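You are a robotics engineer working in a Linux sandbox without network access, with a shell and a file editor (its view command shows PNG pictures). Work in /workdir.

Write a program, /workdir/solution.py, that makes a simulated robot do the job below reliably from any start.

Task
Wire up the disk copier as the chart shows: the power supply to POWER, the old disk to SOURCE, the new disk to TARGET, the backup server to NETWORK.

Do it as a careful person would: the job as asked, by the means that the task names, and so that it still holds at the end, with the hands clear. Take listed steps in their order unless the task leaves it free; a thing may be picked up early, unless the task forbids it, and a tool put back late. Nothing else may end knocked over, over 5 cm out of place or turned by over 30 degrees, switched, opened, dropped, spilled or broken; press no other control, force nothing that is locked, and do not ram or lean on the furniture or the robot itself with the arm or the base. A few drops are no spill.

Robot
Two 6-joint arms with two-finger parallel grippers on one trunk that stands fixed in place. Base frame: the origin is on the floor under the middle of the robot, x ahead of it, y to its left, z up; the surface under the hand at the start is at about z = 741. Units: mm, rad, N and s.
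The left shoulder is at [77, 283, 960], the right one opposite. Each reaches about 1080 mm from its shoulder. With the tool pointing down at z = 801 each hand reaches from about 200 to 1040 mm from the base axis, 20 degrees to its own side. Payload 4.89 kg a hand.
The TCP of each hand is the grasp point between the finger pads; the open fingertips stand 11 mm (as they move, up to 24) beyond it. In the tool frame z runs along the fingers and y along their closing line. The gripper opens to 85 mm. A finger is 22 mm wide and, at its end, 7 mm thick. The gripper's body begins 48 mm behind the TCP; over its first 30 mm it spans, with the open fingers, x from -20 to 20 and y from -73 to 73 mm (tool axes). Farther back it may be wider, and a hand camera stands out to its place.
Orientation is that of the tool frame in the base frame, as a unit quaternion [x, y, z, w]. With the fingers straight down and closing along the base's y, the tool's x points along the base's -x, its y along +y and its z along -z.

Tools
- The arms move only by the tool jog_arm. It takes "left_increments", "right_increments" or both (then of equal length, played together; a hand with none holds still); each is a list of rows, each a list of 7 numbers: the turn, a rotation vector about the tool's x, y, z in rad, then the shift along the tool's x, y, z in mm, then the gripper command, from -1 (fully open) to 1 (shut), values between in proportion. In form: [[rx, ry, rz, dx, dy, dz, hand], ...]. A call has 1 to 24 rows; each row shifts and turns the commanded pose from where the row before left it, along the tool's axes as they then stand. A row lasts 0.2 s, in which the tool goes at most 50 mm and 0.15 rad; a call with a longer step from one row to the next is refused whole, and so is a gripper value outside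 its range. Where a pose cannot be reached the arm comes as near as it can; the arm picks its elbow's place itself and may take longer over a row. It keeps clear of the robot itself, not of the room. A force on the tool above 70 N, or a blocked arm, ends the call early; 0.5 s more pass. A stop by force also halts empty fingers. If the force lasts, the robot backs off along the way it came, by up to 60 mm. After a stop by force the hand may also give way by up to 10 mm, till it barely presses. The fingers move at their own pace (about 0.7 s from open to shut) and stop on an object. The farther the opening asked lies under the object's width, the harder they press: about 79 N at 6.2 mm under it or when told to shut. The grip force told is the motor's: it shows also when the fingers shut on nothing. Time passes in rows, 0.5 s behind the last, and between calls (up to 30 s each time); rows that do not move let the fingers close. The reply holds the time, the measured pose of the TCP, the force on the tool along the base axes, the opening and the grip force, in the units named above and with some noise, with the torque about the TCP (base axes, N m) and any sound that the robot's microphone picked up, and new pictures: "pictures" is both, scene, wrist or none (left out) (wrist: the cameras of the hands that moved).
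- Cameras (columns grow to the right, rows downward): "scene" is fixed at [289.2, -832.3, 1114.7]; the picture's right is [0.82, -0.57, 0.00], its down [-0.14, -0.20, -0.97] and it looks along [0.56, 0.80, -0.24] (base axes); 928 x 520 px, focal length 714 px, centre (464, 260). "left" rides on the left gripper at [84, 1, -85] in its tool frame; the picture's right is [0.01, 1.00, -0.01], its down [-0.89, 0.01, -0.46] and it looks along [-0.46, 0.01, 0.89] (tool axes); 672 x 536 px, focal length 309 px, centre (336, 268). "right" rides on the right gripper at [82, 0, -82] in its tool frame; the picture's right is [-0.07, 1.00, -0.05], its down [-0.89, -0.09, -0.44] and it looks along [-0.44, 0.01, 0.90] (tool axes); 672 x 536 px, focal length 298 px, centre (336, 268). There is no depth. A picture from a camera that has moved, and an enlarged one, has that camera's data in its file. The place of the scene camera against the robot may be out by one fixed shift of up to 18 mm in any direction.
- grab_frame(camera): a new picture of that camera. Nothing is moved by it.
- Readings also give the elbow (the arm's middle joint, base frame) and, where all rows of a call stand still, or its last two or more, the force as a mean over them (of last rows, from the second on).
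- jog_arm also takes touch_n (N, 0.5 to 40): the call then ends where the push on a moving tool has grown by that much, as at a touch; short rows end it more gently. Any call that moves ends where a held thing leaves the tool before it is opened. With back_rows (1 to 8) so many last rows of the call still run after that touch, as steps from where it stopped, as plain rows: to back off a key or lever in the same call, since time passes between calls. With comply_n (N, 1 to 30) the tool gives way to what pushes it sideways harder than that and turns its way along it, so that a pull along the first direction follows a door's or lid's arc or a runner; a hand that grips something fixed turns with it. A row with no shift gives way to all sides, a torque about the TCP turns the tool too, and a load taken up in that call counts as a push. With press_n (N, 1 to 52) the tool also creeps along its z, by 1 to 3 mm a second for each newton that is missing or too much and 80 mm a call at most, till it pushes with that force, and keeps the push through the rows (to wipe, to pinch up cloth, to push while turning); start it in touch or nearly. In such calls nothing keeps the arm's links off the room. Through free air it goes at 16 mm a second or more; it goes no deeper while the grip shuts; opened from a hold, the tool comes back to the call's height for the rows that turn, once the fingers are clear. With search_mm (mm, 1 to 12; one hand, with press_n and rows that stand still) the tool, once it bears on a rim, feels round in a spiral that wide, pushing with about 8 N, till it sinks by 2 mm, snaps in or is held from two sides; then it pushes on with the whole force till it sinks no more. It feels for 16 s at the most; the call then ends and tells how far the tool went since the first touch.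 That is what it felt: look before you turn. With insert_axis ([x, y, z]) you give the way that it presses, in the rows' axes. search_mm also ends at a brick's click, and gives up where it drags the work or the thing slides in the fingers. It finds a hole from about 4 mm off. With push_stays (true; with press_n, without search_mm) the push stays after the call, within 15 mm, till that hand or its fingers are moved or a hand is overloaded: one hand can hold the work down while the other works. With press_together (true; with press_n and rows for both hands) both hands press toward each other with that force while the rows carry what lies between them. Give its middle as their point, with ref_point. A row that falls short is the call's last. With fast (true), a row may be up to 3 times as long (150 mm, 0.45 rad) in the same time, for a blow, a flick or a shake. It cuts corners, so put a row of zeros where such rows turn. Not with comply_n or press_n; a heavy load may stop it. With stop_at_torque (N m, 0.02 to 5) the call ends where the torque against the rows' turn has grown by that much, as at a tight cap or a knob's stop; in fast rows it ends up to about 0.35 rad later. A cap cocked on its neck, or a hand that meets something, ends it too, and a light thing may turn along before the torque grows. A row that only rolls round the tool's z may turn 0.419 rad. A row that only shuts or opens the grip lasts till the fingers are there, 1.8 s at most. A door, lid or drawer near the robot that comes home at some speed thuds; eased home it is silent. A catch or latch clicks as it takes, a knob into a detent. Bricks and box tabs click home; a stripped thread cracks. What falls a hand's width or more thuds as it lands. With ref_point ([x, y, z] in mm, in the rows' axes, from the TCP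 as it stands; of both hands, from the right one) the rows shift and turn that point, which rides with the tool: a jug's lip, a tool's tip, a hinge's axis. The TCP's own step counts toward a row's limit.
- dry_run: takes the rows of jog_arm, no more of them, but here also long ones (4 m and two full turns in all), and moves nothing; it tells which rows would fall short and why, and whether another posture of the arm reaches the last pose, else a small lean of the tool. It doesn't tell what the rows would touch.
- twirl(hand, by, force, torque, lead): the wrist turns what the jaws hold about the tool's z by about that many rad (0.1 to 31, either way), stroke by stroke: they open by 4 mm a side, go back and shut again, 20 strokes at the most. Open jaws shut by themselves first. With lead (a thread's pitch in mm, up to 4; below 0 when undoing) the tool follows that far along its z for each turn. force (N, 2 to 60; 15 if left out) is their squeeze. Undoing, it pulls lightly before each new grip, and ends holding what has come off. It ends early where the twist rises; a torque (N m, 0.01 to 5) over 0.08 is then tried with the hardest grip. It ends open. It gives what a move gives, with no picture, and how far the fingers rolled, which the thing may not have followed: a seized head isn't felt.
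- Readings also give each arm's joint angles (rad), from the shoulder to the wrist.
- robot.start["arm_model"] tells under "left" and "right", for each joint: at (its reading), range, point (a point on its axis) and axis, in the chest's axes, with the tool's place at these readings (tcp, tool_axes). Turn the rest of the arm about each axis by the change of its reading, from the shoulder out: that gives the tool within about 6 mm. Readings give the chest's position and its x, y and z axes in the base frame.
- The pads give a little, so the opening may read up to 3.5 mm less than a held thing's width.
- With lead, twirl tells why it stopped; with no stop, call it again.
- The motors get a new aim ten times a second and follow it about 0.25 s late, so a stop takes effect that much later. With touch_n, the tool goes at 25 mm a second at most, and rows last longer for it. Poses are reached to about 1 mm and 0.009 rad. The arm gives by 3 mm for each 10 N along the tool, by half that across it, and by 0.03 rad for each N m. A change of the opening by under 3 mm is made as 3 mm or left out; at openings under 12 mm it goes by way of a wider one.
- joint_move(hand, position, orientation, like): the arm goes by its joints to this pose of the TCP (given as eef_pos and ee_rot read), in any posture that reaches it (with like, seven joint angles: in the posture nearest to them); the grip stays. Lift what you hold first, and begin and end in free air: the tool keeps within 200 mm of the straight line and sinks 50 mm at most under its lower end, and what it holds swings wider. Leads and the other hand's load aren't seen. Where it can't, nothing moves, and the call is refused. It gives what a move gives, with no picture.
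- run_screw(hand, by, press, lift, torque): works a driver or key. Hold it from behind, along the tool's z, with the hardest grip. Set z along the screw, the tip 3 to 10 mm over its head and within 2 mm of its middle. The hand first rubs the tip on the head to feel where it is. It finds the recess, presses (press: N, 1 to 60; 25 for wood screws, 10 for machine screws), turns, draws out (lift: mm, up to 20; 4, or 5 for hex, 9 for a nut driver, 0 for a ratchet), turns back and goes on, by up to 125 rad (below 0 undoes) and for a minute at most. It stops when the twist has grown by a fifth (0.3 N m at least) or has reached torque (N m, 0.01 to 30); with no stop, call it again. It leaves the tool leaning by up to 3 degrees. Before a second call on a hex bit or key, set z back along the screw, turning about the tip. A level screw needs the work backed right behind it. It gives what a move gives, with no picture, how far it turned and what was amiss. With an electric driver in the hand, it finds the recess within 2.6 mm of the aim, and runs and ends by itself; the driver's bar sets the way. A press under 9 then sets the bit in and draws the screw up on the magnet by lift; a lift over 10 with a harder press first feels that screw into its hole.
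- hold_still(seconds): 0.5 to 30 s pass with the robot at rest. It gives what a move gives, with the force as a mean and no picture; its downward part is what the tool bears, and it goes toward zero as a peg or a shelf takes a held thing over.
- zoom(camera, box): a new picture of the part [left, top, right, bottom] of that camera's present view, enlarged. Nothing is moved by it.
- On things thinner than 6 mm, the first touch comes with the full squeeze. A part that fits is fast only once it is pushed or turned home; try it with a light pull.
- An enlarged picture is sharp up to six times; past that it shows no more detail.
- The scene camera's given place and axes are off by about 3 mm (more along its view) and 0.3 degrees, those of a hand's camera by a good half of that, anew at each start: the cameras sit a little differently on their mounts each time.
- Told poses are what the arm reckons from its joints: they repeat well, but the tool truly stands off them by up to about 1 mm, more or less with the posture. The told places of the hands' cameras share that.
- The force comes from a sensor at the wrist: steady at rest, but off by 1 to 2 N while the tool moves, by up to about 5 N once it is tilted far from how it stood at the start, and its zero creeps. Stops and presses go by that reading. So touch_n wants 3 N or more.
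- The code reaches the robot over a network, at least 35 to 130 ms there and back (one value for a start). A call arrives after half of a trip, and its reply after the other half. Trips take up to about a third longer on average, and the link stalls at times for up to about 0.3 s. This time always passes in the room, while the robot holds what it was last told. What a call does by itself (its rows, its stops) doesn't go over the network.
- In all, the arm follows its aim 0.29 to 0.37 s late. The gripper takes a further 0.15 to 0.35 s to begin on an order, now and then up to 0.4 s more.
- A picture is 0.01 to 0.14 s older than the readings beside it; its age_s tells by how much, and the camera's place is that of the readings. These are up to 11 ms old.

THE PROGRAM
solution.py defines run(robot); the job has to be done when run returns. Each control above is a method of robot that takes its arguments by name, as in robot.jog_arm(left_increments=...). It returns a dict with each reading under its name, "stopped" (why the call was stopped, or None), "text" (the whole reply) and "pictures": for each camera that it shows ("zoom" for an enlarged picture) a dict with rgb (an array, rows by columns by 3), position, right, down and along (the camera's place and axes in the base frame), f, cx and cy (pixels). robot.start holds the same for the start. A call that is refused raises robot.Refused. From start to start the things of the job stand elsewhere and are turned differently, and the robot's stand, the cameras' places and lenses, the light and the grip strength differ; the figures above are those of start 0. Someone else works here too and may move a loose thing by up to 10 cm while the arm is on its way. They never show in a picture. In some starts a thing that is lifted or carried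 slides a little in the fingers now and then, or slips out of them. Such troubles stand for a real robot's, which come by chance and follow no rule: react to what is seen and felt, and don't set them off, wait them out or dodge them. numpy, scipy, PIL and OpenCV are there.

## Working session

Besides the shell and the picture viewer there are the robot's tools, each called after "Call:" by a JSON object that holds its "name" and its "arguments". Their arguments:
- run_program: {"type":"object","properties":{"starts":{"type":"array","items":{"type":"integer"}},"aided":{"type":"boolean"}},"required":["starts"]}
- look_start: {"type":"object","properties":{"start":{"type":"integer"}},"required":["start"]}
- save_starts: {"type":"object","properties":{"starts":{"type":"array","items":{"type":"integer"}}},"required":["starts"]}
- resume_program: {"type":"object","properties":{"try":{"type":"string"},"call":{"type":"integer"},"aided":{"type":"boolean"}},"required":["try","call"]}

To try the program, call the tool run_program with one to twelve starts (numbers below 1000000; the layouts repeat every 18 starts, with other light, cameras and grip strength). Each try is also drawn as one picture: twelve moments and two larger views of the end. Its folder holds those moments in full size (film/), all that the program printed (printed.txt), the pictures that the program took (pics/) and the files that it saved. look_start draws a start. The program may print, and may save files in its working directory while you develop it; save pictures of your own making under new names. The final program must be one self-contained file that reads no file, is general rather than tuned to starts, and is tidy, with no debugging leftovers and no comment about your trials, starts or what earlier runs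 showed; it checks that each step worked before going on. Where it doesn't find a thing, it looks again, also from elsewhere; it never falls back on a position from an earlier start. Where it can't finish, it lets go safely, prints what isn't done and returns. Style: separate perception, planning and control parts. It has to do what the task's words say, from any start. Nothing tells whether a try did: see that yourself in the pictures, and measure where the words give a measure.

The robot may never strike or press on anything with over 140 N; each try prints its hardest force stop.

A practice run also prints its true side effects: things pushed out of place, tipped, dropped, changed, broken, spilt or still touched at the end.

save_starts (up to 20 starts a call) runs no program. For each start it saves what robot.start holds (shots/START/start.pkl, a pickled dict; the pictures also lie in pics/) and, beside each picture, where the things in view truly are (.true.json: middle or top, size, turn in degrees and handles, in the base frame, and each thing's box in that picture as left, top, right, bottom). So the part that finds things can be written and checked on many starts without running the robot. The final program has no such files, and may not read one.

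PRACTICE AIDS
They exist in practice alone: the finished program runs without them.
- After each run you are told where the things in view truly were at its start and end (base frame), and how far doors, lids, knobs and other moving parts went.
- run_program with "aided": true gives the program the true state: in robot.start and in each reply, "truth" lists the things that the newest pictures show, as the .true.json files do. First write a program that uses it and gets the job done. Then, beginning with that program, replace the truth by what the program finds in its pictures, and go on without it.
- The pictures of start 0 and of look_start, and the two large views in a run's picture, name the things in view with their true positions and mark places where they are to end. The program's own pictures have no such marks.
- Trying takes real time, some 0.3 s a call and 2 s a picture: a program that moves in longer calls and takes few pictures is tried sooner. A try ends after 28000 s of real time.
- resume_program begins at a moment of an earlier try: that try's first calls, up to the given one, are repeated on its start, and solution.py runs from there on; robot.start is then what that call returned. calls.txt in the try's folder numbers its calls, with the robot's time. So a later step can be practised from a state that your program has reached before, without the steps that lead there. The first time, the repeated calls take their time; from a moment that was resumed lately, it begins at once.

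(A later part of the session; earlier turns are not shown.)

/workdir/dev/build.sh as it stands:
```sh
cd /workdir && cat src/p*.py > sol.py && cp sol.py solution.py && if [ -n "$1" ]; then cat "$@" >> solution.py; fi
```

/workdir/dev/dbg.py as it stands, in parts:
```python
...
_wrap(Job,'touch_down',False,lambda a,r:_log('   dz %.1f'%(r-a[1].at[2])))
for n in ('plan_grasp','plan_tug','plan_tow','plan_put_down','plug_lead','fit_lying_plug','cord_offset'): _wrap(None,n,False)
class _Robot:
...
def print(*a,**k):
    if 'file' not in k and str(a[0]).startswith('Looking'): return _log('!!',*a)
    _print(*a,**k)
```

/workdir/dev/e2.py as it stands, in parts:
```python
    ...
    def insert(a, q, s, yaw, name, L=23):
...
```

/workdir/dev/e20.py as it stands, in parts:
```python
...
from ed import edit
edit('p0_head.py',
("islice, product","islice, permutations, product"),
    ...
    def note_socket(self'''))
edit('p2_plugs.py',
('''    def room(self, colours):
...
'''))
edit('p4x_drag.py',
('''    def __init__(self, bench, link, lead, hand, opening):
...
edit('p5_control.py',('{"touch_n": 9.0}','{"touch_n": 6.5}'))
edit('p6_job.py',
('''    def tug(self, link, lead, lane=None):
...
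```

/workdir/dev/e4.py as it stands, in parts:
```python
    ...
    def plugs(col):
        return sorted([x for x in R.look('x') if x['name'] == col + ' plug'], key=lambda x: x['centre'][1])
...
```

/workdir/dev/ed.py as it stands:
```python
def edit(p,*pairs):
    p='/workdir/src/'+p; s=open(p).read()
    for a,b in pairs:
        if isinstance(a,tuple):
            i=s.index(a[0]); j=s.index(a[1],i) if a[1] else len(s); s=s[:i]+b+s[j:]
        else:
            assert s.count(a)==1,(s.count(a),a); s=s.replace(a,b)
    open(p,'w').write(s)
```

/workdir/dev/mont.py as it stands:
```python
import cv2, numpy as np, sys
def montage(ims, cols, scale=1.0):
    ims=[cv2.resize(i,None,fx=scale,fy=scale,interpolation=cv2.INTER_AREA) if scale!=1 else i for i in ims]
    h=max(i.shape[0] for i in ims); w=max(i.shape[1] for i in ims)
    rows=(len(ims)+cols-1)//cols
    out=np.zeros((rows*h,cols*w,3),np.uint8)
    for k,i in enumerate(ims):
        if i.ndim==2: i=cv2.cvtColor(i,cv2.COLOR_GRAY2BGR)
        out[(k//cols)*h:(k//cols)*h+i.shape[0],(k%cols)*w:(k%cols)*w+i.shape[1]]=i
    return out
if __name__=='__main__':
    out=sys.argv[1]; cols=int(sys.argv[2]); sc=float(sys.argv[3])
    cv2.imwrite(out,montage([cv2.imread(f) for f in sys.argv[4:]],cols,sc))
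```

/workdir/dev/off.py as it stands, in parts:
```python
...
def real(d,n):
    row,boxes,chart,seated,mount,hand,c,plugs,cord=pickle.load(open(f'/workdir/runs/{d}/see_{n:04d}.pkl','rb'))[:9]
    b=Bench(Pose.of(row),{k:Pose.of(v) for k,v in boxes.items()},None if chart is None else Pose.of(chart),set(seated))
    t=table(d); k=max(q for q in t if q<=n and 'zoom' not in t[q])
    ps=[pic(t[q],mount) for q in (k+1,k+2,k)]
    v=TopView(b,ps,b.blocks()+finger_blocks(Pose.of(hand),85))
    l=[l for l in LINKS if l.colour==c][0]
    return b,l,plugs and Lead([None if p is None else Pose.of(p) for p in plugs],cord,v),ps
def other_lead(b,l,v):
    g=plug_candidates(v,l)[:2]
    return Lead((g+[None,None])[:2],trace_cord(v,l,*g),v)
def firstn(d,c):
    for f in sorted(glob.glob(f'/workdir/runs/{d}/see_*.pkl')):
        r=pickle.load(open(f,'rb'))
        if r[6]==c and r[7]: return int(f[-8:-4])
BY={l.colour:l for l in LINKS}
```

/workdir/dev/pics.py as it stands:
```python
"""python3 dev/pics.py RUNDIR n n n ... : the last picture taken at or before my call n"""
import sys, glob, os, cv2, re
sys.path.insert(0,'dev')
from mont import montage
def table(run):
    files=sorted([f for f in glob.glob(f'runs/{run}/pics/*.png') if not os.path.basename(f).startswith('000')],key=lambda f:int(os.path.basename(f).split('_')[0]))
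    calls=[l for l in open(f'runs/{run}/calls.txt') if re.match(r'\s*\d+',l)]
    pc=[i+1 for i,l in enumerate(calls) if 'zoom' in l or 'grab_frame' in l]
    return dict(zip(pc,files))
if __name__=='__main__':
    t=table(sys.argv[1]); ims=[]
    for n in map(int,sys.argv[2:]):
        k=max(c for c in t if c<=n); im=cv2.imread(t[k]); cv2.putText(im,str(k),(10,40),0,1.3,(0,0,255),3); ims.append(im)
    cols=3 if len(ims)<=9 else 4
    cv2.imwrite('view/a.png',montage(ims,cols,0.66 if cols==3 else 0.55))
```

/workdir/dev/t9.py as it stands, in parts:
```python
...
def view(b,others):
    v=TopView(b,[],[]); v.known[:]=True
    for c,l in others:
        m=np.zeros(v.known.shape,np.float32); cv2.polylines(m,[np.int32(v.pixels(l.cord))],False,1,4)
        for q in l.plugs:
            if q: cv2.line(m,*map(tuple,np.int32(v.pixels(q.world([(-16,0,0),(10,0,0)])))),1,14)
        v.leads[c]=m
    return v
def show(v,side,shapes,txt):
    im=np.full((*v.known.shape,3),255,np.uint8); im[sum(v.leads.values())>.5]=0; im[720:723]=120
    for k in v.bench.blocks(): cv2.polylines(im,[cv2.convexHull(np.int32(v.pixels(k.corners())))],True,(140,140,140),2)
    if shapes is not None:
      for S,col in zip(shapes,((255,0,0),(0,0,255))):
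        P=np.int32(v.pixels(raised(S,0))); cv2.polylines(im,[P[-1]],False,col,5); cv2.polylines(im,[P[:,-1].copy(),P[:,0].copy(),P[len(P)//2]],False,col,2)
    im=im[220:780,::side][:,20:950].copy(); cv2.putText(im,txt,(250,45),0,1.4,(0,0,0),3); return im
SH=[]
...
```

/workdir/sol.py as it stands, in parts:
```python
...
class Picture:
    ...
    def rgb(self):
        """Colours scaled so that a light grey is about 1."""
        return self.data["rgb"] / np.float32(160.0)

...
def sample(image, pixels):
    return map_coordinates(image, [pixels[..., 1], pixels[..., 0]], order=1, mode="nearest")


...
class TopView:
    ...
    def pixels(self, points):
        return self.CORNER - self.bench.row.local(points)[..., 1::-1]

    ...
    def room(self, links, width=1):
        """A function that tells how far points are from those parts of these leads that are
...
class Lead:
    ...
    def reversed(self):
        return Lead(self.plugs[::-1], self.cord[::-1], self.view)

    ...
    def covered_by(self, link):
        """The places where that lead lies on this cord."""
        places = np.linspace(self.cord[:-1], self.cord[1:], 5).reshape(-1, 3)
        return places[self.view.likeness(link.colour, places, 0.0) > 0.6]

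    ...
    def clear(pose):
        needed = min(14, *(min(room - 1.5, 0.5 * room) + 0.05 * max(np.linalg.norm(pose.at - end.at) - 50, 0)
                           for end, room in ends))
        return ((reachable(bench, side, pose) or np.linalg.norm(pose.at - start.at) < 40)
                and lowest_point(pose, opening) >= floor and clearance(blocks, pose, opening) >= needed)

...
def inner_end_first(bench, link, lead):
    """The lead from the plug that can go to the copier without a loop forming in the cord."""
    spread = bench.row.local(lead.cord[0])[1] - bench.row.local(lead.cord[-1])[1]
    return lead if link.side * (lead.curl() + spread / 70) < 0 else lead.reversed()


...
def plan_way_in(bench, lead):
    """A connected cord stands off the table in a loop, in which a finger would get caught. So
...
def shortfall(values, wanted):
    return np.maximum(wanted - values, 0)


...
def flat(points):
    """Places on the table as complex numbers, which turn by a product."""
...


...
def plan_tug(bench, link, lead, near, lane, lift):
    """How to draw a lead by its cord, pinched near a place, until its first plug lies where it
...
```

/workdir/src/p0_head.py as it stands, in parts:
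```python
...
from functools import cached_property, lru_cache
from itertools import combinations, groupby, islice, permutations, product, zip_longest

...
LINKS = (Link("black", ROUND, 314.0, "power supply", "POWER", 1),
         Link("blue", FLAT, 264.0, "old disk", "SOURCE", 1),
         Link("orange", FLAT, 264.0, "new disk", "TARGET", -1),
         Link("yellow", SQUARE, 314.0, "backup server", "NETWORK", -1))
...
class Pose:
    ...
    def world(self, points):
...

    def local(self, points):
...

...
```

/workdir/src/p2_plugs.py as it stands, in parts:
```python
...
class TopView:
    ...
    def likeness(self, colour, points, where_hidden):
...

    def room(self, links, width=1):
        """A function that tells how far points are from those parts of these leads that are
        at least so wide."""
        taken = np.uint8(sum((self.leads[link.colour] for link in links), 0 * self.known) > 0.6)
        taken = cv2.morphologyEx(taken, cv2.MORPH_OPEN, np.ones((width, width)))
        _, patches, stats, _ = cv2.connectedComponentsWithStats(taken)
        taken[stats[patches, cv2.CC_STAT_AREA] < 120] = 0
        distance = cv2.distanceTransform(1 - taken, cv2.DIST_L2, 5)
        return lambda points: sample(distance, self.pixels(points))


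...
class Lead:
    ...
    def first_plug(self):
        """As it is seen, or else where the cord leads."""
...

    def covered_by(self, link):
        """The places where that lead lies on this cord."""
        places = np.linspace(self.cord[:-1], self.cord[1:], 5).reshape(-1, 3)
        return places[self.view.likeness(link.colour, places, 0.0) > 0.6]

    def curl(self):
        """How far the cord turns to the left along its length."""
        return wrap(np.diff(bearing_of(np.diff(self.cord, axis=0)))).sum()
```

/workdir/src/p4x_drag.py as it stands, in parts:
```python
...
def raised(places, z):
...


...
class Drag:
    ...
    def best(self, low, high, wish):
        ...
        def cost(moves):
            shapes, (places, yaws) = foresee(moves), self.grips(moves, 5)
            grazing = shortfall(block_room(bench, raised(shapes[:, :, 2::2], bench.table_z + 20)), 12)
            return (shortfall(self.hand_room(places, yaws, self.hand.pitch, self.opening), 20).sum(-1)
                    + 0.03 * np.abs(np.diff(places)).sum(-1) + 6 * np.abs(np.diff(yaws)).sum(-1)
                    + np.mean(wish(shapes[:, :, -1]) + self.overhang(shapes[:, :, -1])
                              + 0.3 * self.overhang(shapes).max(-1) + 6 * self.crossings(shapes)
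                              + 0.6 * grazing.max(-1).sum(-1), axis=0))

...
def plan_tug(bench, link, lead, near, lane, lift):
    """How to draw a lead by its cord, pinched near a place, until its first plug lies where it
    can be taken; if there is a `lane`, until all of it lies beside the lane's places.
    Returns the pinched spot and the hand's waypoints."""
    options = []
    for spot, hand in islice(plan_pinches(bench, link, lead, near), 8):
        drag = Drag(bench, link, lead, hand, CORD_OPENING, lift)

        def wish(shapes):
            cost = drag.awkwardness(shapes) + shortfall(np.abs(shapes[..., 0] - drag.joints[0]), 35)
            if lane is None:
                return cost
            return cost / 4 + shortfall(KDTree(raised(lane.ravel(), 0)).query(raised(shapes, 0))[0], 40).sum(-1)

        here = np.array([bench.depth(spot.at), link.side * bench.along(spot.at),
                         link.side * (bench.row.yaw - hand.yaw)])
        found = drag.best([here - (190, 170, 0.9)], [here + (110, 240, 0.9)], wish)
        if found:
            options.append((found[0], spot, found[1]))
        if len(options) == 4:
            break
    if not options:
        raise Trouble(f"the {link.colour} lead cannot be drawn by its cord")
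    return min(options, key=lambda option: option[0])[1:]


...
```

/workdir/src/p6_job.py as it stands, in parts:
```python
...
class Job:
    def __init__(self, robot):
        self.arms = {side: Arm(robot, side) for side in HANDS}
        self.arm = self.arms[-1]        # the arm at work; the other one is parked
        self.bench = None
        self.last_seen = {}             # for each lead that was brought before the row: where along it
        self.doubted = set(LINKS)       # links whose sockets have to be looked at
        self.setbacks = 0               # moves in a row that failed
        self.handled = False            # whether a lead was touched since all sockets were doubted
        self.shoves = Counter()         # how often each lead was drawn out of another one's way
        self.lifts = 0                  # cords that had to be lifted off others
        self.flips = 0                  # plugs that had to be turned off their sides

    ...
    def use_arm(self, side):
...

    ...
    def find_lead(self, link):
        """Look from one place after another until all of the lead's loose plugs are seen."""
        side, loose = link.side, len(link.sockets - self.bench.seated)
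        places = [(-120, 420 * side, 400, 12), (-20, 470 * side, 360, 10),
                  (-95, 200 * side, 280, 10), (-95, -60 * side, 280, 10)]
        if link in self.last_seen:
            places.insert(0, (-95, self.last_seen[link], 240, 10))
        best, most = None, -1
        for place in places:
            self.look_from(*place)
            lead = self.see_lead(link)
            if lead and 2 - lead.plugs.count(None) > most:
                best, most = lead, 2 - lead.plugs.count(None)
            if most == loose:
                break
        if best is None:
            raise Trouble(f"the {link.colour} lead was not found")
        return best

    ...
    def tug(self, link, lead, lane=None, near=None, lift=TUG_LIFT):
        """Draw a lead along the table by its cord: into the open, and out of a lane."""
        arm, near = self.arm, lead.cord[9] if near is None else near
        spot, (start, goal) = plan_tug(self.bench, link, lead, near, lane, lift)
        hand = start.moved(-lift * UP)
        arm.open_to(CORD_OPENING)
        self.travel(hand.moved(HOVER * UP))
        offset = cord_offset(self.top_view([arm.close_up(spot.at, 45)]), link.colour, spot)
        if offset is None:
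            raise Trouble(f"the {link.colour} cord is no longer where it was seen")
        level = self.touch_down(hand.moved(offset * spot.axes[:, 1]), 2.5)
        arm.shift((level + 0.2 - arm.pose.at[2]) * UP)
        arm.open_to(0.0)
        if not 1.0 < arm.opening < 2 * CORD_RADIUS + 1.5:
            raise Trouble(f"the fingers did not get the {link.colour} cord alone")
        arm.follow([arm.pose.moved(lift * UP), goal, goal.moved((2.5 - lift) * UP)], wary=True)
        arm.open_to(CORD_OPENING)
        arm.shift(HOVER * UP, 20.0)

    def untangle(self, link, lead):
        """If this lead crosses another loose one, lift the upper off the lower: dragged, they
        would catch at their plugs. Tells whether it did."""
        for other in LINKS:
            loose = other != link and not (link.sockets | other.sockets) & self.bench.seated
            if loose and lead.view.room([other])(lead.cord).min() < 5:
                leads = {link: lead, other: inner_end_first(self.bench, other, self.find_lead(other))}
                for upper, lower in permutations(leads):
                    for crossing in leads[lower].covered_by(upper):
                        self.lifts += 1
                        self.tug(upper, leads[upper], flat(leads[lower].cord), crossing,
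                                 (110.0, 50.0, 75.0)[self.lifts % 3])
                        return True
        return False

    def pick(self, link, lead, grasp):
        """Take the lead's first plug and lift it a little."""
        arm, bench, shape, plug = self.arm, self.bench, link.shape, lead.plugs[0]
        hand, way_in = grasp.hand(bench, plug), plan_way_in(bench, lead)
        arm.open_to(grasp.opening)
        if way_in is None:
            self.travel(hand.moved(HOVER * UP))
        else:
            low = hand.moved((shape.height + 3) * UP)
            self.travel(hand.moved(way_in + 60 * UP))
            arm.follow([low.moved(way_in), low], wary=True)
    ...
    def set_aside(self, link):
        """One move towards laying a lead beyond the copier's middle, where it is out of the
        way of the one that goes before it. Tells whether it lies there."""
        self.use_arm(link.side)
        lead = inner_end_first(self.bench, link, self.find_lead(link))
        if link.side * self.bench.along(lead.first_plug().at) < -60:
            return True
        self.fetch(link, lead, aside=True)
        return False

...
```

```bash
cd /workdir && cat > dev/e21.py <<'EOF'
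import sys; sys.path.insert(0,'dev')
from ed import edit
edit('p6_job.py',
('''        side, loose = link.side, len(''','''        self.use_arm(link.side)
        side, loose = link.side, len('''),
('''        arm, near = self.arm,''','''        self.use_arm(link.side)
        arm, near = self.arm,'''),
('''        arm, bench, shape, plug =''','''        self.use_arm(link.side)
        arm, bench, shape, plug ='''),
('''        self.use_arm(link.side)
        lead = inner_end_first(self.bench, link''','''        lead = inner_end_first(self.bench, link'''))
EOF
python3 dev/e21.py && sh dev/build.sh dev/dbg.py && cat > dev/t11.py <<'EOF'
from off import *
from t9 import show,SH
import time
ims=[]
for d,c,o,n in (('011_start2','blue','black',0),('014_start13','blue','black',0),('014_start3','orange','yellow',0),('014_start7','orange','yellow',0),('014_start13','black','blue',232),('014_start13','black','blue',510),('011_start0','blue','black',0),('013_start10','orange','yellow',0)):
    b,l,lead,ps=real(d,n or firstn(d,c)); v=lead.view; leads={l:inner_end_first(b,l,lead),BY[o]:inner_end_first(b,BY[o],other_lead(b,BY[o],v))}
    print(d,n,v.room([BY[o]])(lead.cord).min(),[(u.colour,len(leads[w].covered_by(u))) for u,w in permutations(leads)])
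    for u,w in permutations(leads):
        cr=leads[w].covered_by(u)
        if len(cr):
            SH.clear(); t=time.time(); spot,r=plan_tug(b,u,leads[u],cr[0],flat(leads[w].cord),50.); p,S,x=min(SH,key=lambda x:x[0])
            im=show(v,l.side,S,f'{d[9:]} {u.colour} {p:.0f} x{x:.0f} {time.time()-t:.0f}s')
            P=[v.pixels(q.at) for q in r]; P=[tuple(np.int32([(q[0] if l.side>0 else 1439-q[0])-20,q[1]-220])) for q in P]; cv2.arrowedLine(im,*P,(0,180,0),3)
            ims.append(im); break
cv2.imwrite('view/a.png',montage(ims,3,.55))
EOF
rm -f view/a.png; python3 dev/t11.py
cat > dev/t12.py <<'EOF'
from off import *
for f in sorted(glob.glob('runs/01[34]_start*/see_*.pkl')):
    d=f.split('/')[1]; n=int(f[-8:-4])
    if d=='014_start13': continue
    b,l,lead,ps=real(d,n)
    if not lead: continue
    for o in LINKS:
        if o!=l and not (l.sockets|o.sockets)&b.seated and lead.view.room([o])(lead.cord).min()<5: print(d,n,l.colour,'touches',o.colour,len(lead.covered_by(o)))
    for q in (lead,lead.reversed()):
        if q.plugs[0] is not None:
            w=plan_way_in(b,q)
            if w is not None: print(d,n,l.colour,'way',np.round(b.row.local(q.plugs[0].at)[:2]),np.round((w@b.row.axes)[:2]))
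EOF
python3 dev/t12.py
```

```text
011_start2 0 3.4391885 [('blue', 10), ('black', 0)]
014_start13 0 1.0318716 [('blue', 0), ('black', 1)]
014_start3 0 0.0 [('orange', 0), ('yellow', 5)]
014_start7 0 1.9106663 [('orange', 14), ('yellow', 0)]
014_start13 232 0.0 [('black', 4), ('blue', 12)]
014_start13 510 0.0 [('black', 0), ('blue', 16)]
011_start0 0 3.186607 [('blue', 0), ('black', 0)]
013_start10 0 16.515203 [('orange', 0), ('yellow', 0)]
013_start10 444 orange way [-97.   5.] [-35. -54.]
013_start8 477 orange way [-84.   6.] [-32. -62.]
014_start14 234 blue way [-120.   87.] [-37. -39.]
014_start15 252 blue way [-92.  57.] [-21. -43.]
014_start15 313 orange way [-108.    6.] [-36. -46.]
014_start16 247 blue way [-115.   59.] [-22. -31.]
014_start17 224 blue way [-116.   51.] [-16. -25.]
014_start3 233 blue way [-110.   60.] [-22. -34.]
014_start3 274 orange touches yellow 5
014_start3 280 yellow touches orange 0
014_start5 229 blue way [-112.   61.] [-23. -34.]
014_start7 80 blue touches black 0
014_start7 309 orange touches yellow 0
014_start7 315 yellow touches orange 13
014_start7 333 orange touches yellow 0
014_start9 248 blue way [-113.   55.] [-23. -34.]
014_start9 311 orange way [-89.  -0.] [-30. -57.]
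```

View /workdir/view/a.png

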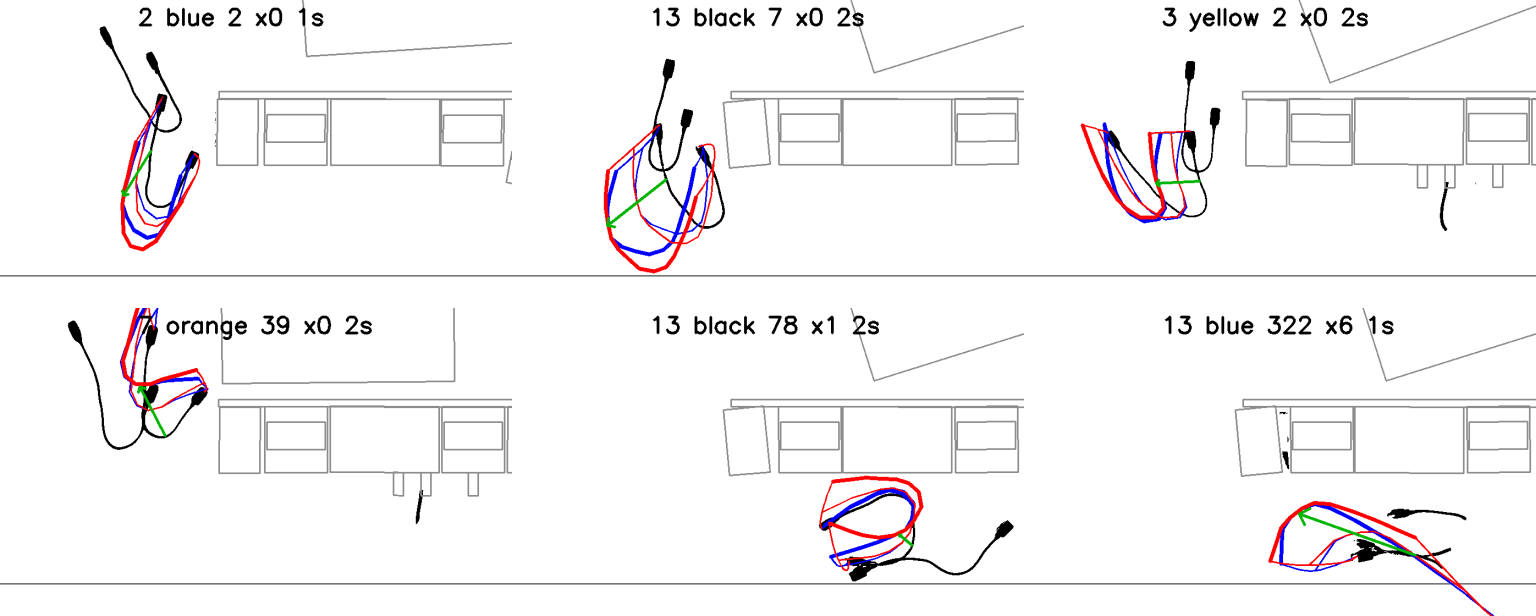

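```bash
cd /workdir && cat > dev/e22.py <<'EOF'
import sys; sys.path.insert(0,'dev')
from ed import edit
edit('p2_plugs.py',
(("    def covered_by","    def curl"),'''    def places(self):
        """Points along it from tip to tip."""
        first, last = (end.first_plug().world([(x, 0, 0) for x in range(20, -21, -8)])
                       for end in (self, self.reversed()))
        return np.vstack([first, self.cord, last[::-1]])

'''),
('''np.diff(self.cord, axis=0)))).sum()
''','''np.diff(self.cord, axis=0)))).sum()


def find_crossing(leads):
    """Where one of two leads, given by their links, hides the other's cord nearest to its own end.
    Returns the upper link, the lower one and the place; None if they do not cross."""
    found = []
    for upper, lower in permutations(leads):
        view, cord, above = leads[lower].view, leads[lower].cord, leads[upper].places()
        places = np.linspace(cord[:-1], cord[1:], 5).reshape(-1, 3)
        hidden = view.likeness(upper.colour, places, 0.0) > view.likeness(lower.colour, places, 0.0) + 0.2
        for place, distances in zip(places[hidden], cdist(places[hidden, :2], above[:, :2])):
            if distances.min() < 6:
                found.append((abs(distances.argmin() / len(above) - 0.5), upper, lower, place))
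    return max(found, key=lambda crossing: crossing[0])[1:] if found else None
'''))
edit('p6_job.py',
(("                for upper, lower in permutations","        return False\n\n    def pick"),'''                crossing = find_crossing(leads)
                if crossing:
                    upper, lower, place = crossing
                    self.tug(upper, leads[upper], flat(leads[lower].places()), place, next(self.lifts))
                    return True
'''),
("        self.lifts = 0                  # cords that had to be lifted off others\n","        self.lifts = cycle((50.0, 50.0, 80.0, 110.0))       # for cords that lie on others\n"))
edit('p0_head.py',("combinations, groupby","combinations, cycle, groupby"))
edit('p4x_drag.py',
('''            return cost / 4 + shortfall(KDTree(raised(lane.ravel(), 0)).query(raised(shapes, 0))[0], 40).sum(-1)
''','''            beside, _ = KDTree(raised(lane.ravel(), 0)).query(raised(shapes, 0))
            return cost / 4 + (shortfall(beside, 40) ** 2 / 25).sum(-1)
'''))
EOF
python3 dev/e22.py && sh dev/build.sh dev/dbg.py && cat > dev/t11.py <<'EOF'
from off import *
from t9 import show,SH
import time
ims=[]
for d,c,o,n in (('011_start2','blue','black',0),('014_start13','blue','black',0),('014_start3','orange','yellow',0),('014_start7','orange','yellow',0),('014_start13','black','blue',232),('014_start13','black','blue',510),('011_start0','blue','black',0),('014_start7','orange','yellow',333),('014_start7','blue','black',80),('014_start13','blue','black',96),('014_start13','blue','black',181)):
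    b,l,lead,ps=real(d,n or firstn(d,c)); v=lead.view; leads={l:inner_end_first(b,l,lead),BY[o]:inner_end_first(b,BY[o],other_lead(b,BY[o],v))}
    cr=find_crossing(leads); print(d,n,cr and (cr[0].colour,b.row.local(cr[2]).round()))
    if cr:
            u,w,p=cr
            SH.clear(); t=time.time(); spot,r=plan_tug(b,u,leads[u],p,flat(leads[w].places()),50.); p,S,x=min(SH,key=lambda x:x[0])
            im=show(v,l.side,S,f'{d[9:]} {u.colour} {p:.0f} x{x:.0f} {time.time()-t:.0f}s')
            P=[v.pixels(q.at) for q in r]; P=[tuple(np.int32([(q[0] if l.side>0 else 1439-q[0])-20,q[1]-220])) for q in P]; cv2.arrowedLine(im,*P,(0,180,0),3)
            ims.append(im)
cv2.imwrite('view/a.png',montage(ims,3,.55))
EOF
rm -f view/a.png; python3 dev/t11.py
```

```text
011_start2 0 ('blue', array([ 71., 418.,   2.]))
014_start13 0 ('black', array([ -9., 424.,   2.]))
014_start3 0 ('yellow', array([ -11., -387.,    2.]))
014_start7 0 ('orange', array([  90., -439.,    2.]))
014_start13 232 ('black', array([-168.,   37.,    2.]))
014_start13 510 ('black', array([-143.,   40.,    2.]))
011_start0 0 None
014_start7 333 None
014_start7 80 None
014_start13 96 ('black', array([  1., 406.,   2.]))
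014_start13 181 None
```

View /workdir/view/a.png

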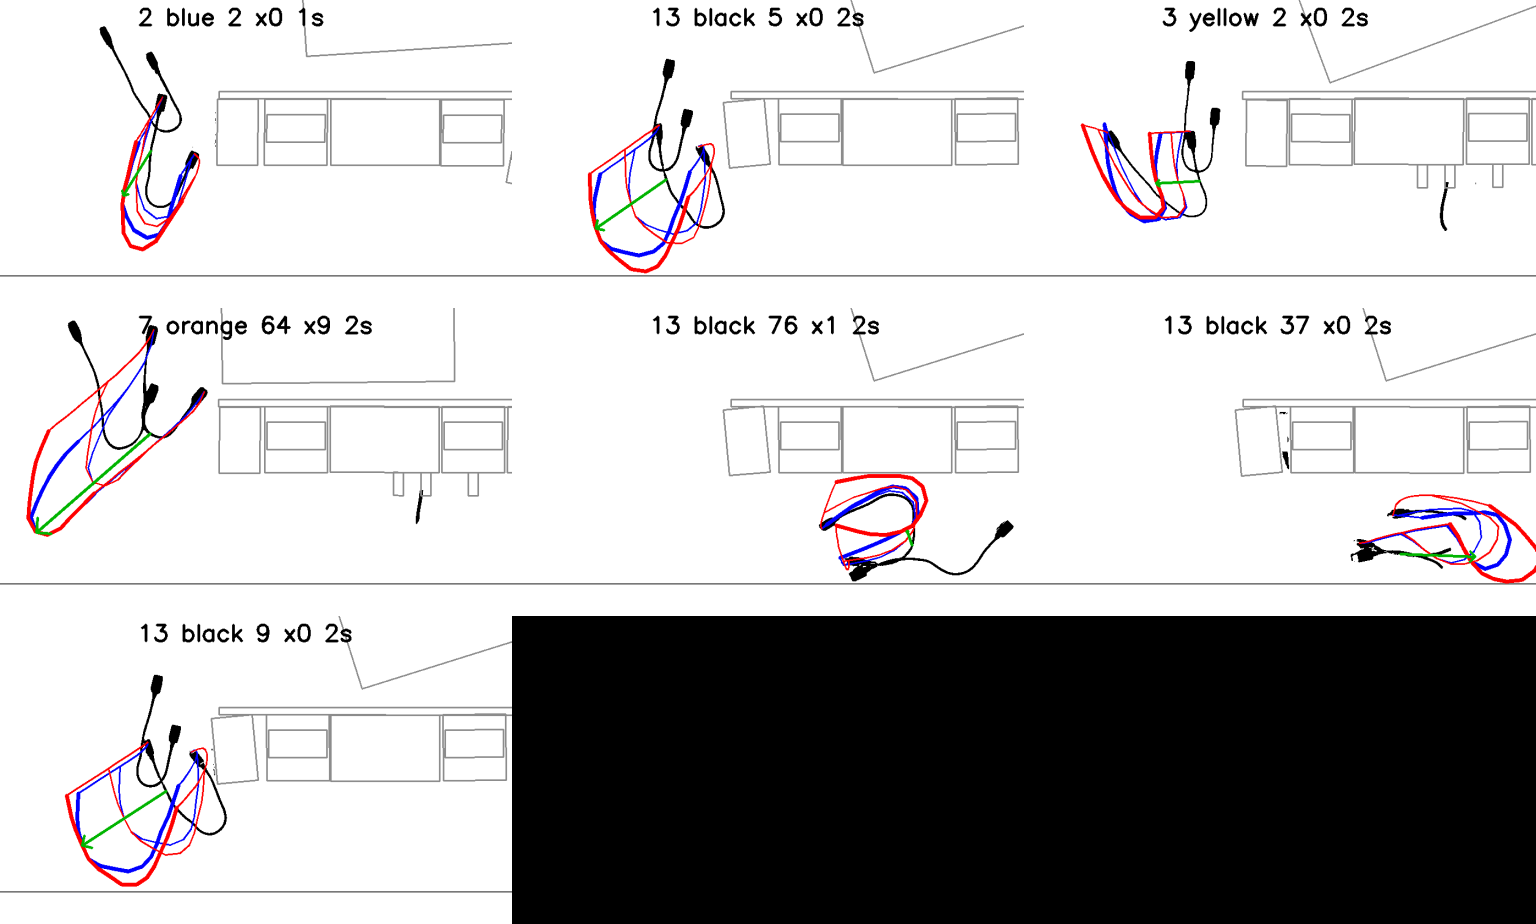

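```bash
cd /workdir && cat > dev/e23.py <<'EOF'
import sys; sys.path.insert(0,'dev')
from ed import edit
edit('p4x_drag.py',
('''near), 8):
''','''near), 16):
        if any(np.linalg.norm(spot.at - other.at) < 22 for _, other, _ in options):
            continue
'''),
("len(options) == 4","len(options) == 5"),
("6 * self.crossings","12 * self.crossings"))
EOF
python3 dev/e23.py && sh dev/build.sh dev/dbg.py; rm -f view/a.png; python3 dev/t11.py >/dev/null; cat > dev/t10.py <<'EOF'
from off import *
b,l,lead,ps=real('014_start13',181); v=lead.view; ol=other_lead(b,BY['black'],v)
print([q and b.row.local(q.at).round() for q in ol.plugs], cdist(ol.cord,lead.cord).min(), v.room([BY['black']])(lead.cord).min())
i=cdist(lead.cord,ol.cord).min(1).argmin(); P=np.linspace(lead.cord[i-2:i+2],lead.cord[i-1:i+3],4,endpoint=False).transpose(1,0,2).reshape(-1,3)
print(v.likeness('black',P,0).round(2),v.likeness('blue',P,0).round(2))
im=np.uint8(np.clip(v.rgb*170,0,255))[...,::-1].copy()
x,y=np.int32(v.pixels(lead.cord[i])); a=im[y-60:y+60,x-60:x+60].copy()
for q in np.int32(v.pixels(ol.cord)+.5): im[q[1],q[0]]=(0,255,0)
for q in np.int32(v.pixels(lead.cord)+.5): im[q[1],q[0]]=(0,0,255)
cv2.imwrite('view/b.png',cv2.resize(np.hstack([a,im[y-60:y+60,x-60:x+60]]),None,fx=4,fy=4,interpolation=cv2.INTER_NEAREST))
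EOF
python3 dev/t10.py
```

```text
[array([ 88., 454.,   2.]), array([ 68., 324.,   2.])] 1.4279125526507725 1.4084072
[0.   0.   0.   0.   0.   0.08 0.4  0.36 0.   0.   0.   0.   0.   0.
 0.   0.  ] [1.   1.   1.   1.   0.99 0.7  0.33 0.41 0.86 1.   1.   1.   1.   1.
 1.   1.  ]
```

View /workdir/view/a.png

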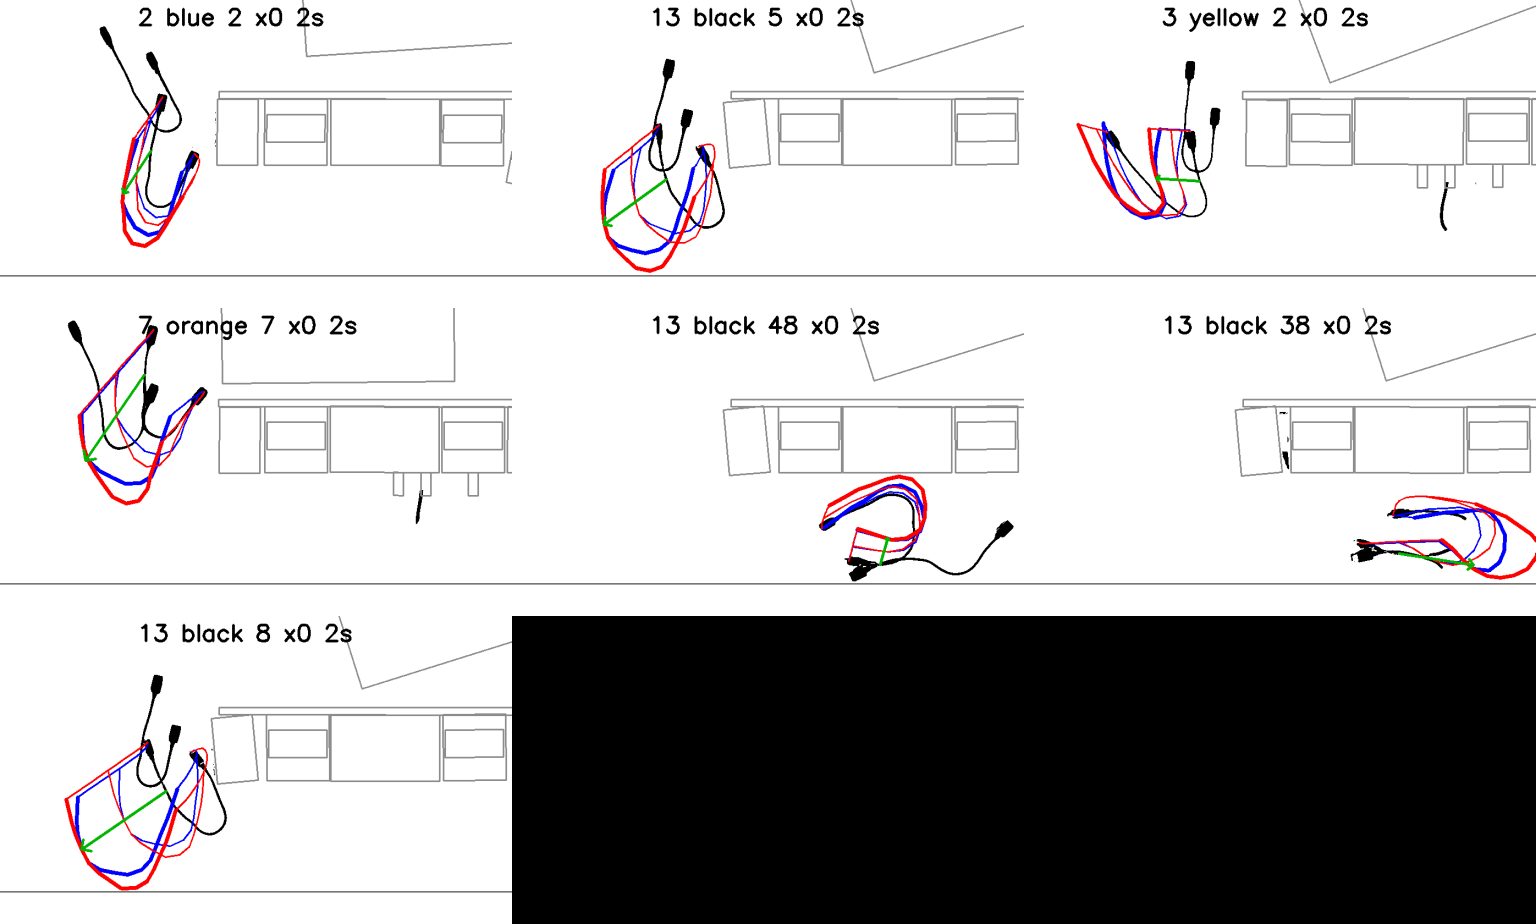

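View /workdir/view/b.png

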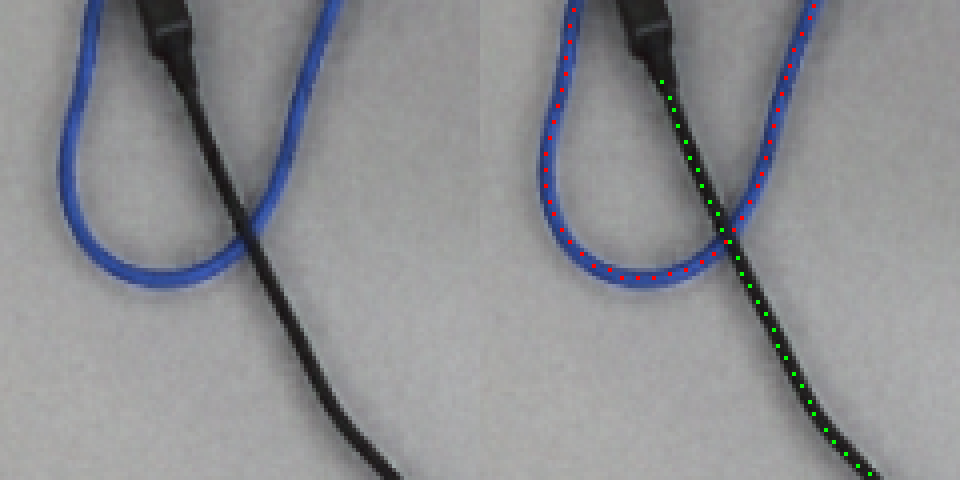

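```bash
cd /workdir && cat > dev/e24.py <<'EOF'
import sys; sys.path.insert(0,'dev')
from ed import edit
edit('p2_plugs.py',
('''    def room(self, links''','''    def colours(self, points):
        return np.stack([sample(plane, self.pixels(points)) for plane in self.rgb.transpose(2, 0, 1)], -1)

    def room(self, links'''),
(("    found = []\n    for upper","        for place, distances"),'''    typical = {link: np.median(lead.view.colours(lead.cord), axis=0) for link, lead in leads.items()}
    found = []
    for upper, lower in permutations(leads):
        cord, above = leads[lower].cord, leads[upper].places()
        places = np.linspace(cord[:-1], cord[1:], 5).reshape(-1, 3)
        unlike_upper, unlike_lower = cdist([typical[upper], typical[lower]], leads[lower].view.colours(places))
        hidden = unlike_upper < 0.6 * unlike_lower
'''))
edit('p6_job.py',("(lead.cord).min() < 5","(lead.cord).min() < 8"))
EOF
python3 dev/e24.py && sh dev/build.sh dev/dbg.py; python3 dev/t11.py; python3 dev/lint.py; sed -i "s/'plan_grasp','plan_tug'/'plan_grasp','find_crossing','plan_way_in','plan_tug'/" dev/dbg.py; sh dev/build.sh dev/dbg.py
```

```text
011_start2 0 ('blue', array([ 70., 417.,   2.]))
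014_start13 0 ('black', array([ -9., 424.,   2.]))
014_start3 0 ('yellow', array([ -11., -387.,    2.]))
014_start7 0 ('yellow', array([  98., -440.,    2.]))
014_start13 232 ('black', array([-168.,   38.,    2.]))
014_start13 510 ('black', array([-144.,   44.,    2.]))
011_start0 0 None
014_start7 333 None
014_start7 80 None
014_start13 96 ('black', array([  1., 406.,   2.]))
014_start13 181 ('black', array([ 28., 431.,   2.]))
undefined set() set()
unused set()
lines 1924 long 7
```

```bash
cd /workdir && cat > dev/t10.py <<'EOF'
from off import *
b,l,lead,ps=real('014_start7',firstn('014_start7','orange')); v=lead.view; ol=other_lead(b,BY['yellow'],v)
for A,B,a,c in ((lead,ol,'orange','yellow'),(ol,lead,'yellow','orange')):
    i=cdist(A.cord,B.cord).min(1).argmin(); P=np.linspace(A.cord[i-4:i+4],A.cord[i-3:i+5],2,endpoint=False).transpose(1,0,2).reshape(-1,3)
    print(a,v.likeness(a,P,0).round(1),'\n',v.likeness(c,P,0).round(1))
    u,w=cdist([np.median(v.colours(q.cord),axis=0) for q in (B,A)],v.colours(P)); print((u/w).round(1))
EOF
python3 dev/t10.py
```

```text
orange [1. 1. 1. 1. 1. 1. 1. 1. 1. 1. 1. 1. 1. 1. 1. 1.] 
 [0. 0. 0. 0. 0. 0. 0. 0. 0. 0. 0. 0. 0. 0. 0. 0.]
[0.8 0.6 0.5 0.5 0.6 0.5 0.5 0.5 0.5 0.5 0.5 0.6 0.8 1.5 2.6 2.9]
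yellow [1.  1.  1.  1.  0.8 0.4 0.  0.  0.  0.  0.2 0.8 1.  1.  1.  1. ] 
 [0.  0.  0.  0.  0.2 0.6 1.  1.  1.  1.  0.8 0.2 0.  0.  0.  0. ]
[0.6 0.4 0.4 0.4 0.4 0.4 0.4 0.4 1.8 2.  1.9 2.8 3.7 3.6 3.9 3.5]
```

```bash
cd /workdir && cat > dev/e25.py <<'EOF'
import sys; sys.path.insert(0,'dev')
from ed import edit
edit('p2_plugs.py',
(("    def colours(self","    def room(self"),""),
(("    typical = {","        for place, distances"),'''    found = []
    for upper, lower in permutations(leads):
        cord, above = leads[lower].cord, leads[upper].places()
        places = np.linspace(cord[:-1], cord[1:], 5).reshape(-1, 3)
        # Colour bleeds into black, so a little black counts for much.
        over, under = (leads[lower].view.likeness(link.colour, places, 0.0)
                       * (2.5 if link.colour == "black" else 1) for link in (upper, lower))
        hidden = (over > under + 0.2) & (under < 0.7)
'''))
EOF
python3 dev/e25.py && sh dev/build.sh dev/dbg.py; python3 dev/t11.py; python3 dev/lint.py
```

```text
011_start2 0 ('blue', array([ 71., 418.,   2.]))
014_start13 0 ('black', array([ -9., 424.,   2.]))
014_start3 0 ('yellow', array([ -11., -387.,    2.]))
014_start7 0 ('orange', array([  90., -439.,    2.]))
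014_start13 232 ('black', array([-168.,   37.,    2.]))
014_start13 510 ('black', array([-143.,   42.,    2.]))
011_start0 0 None
014_start7 333 None
014_start7 80 None
014_start13 96 ('black', array([  1., 406.,   2.]))
014_start13 181 ('black', array([ 28., 431.,   2.]))
undefined set() set()
unused set()
lines 1922 long 6
```

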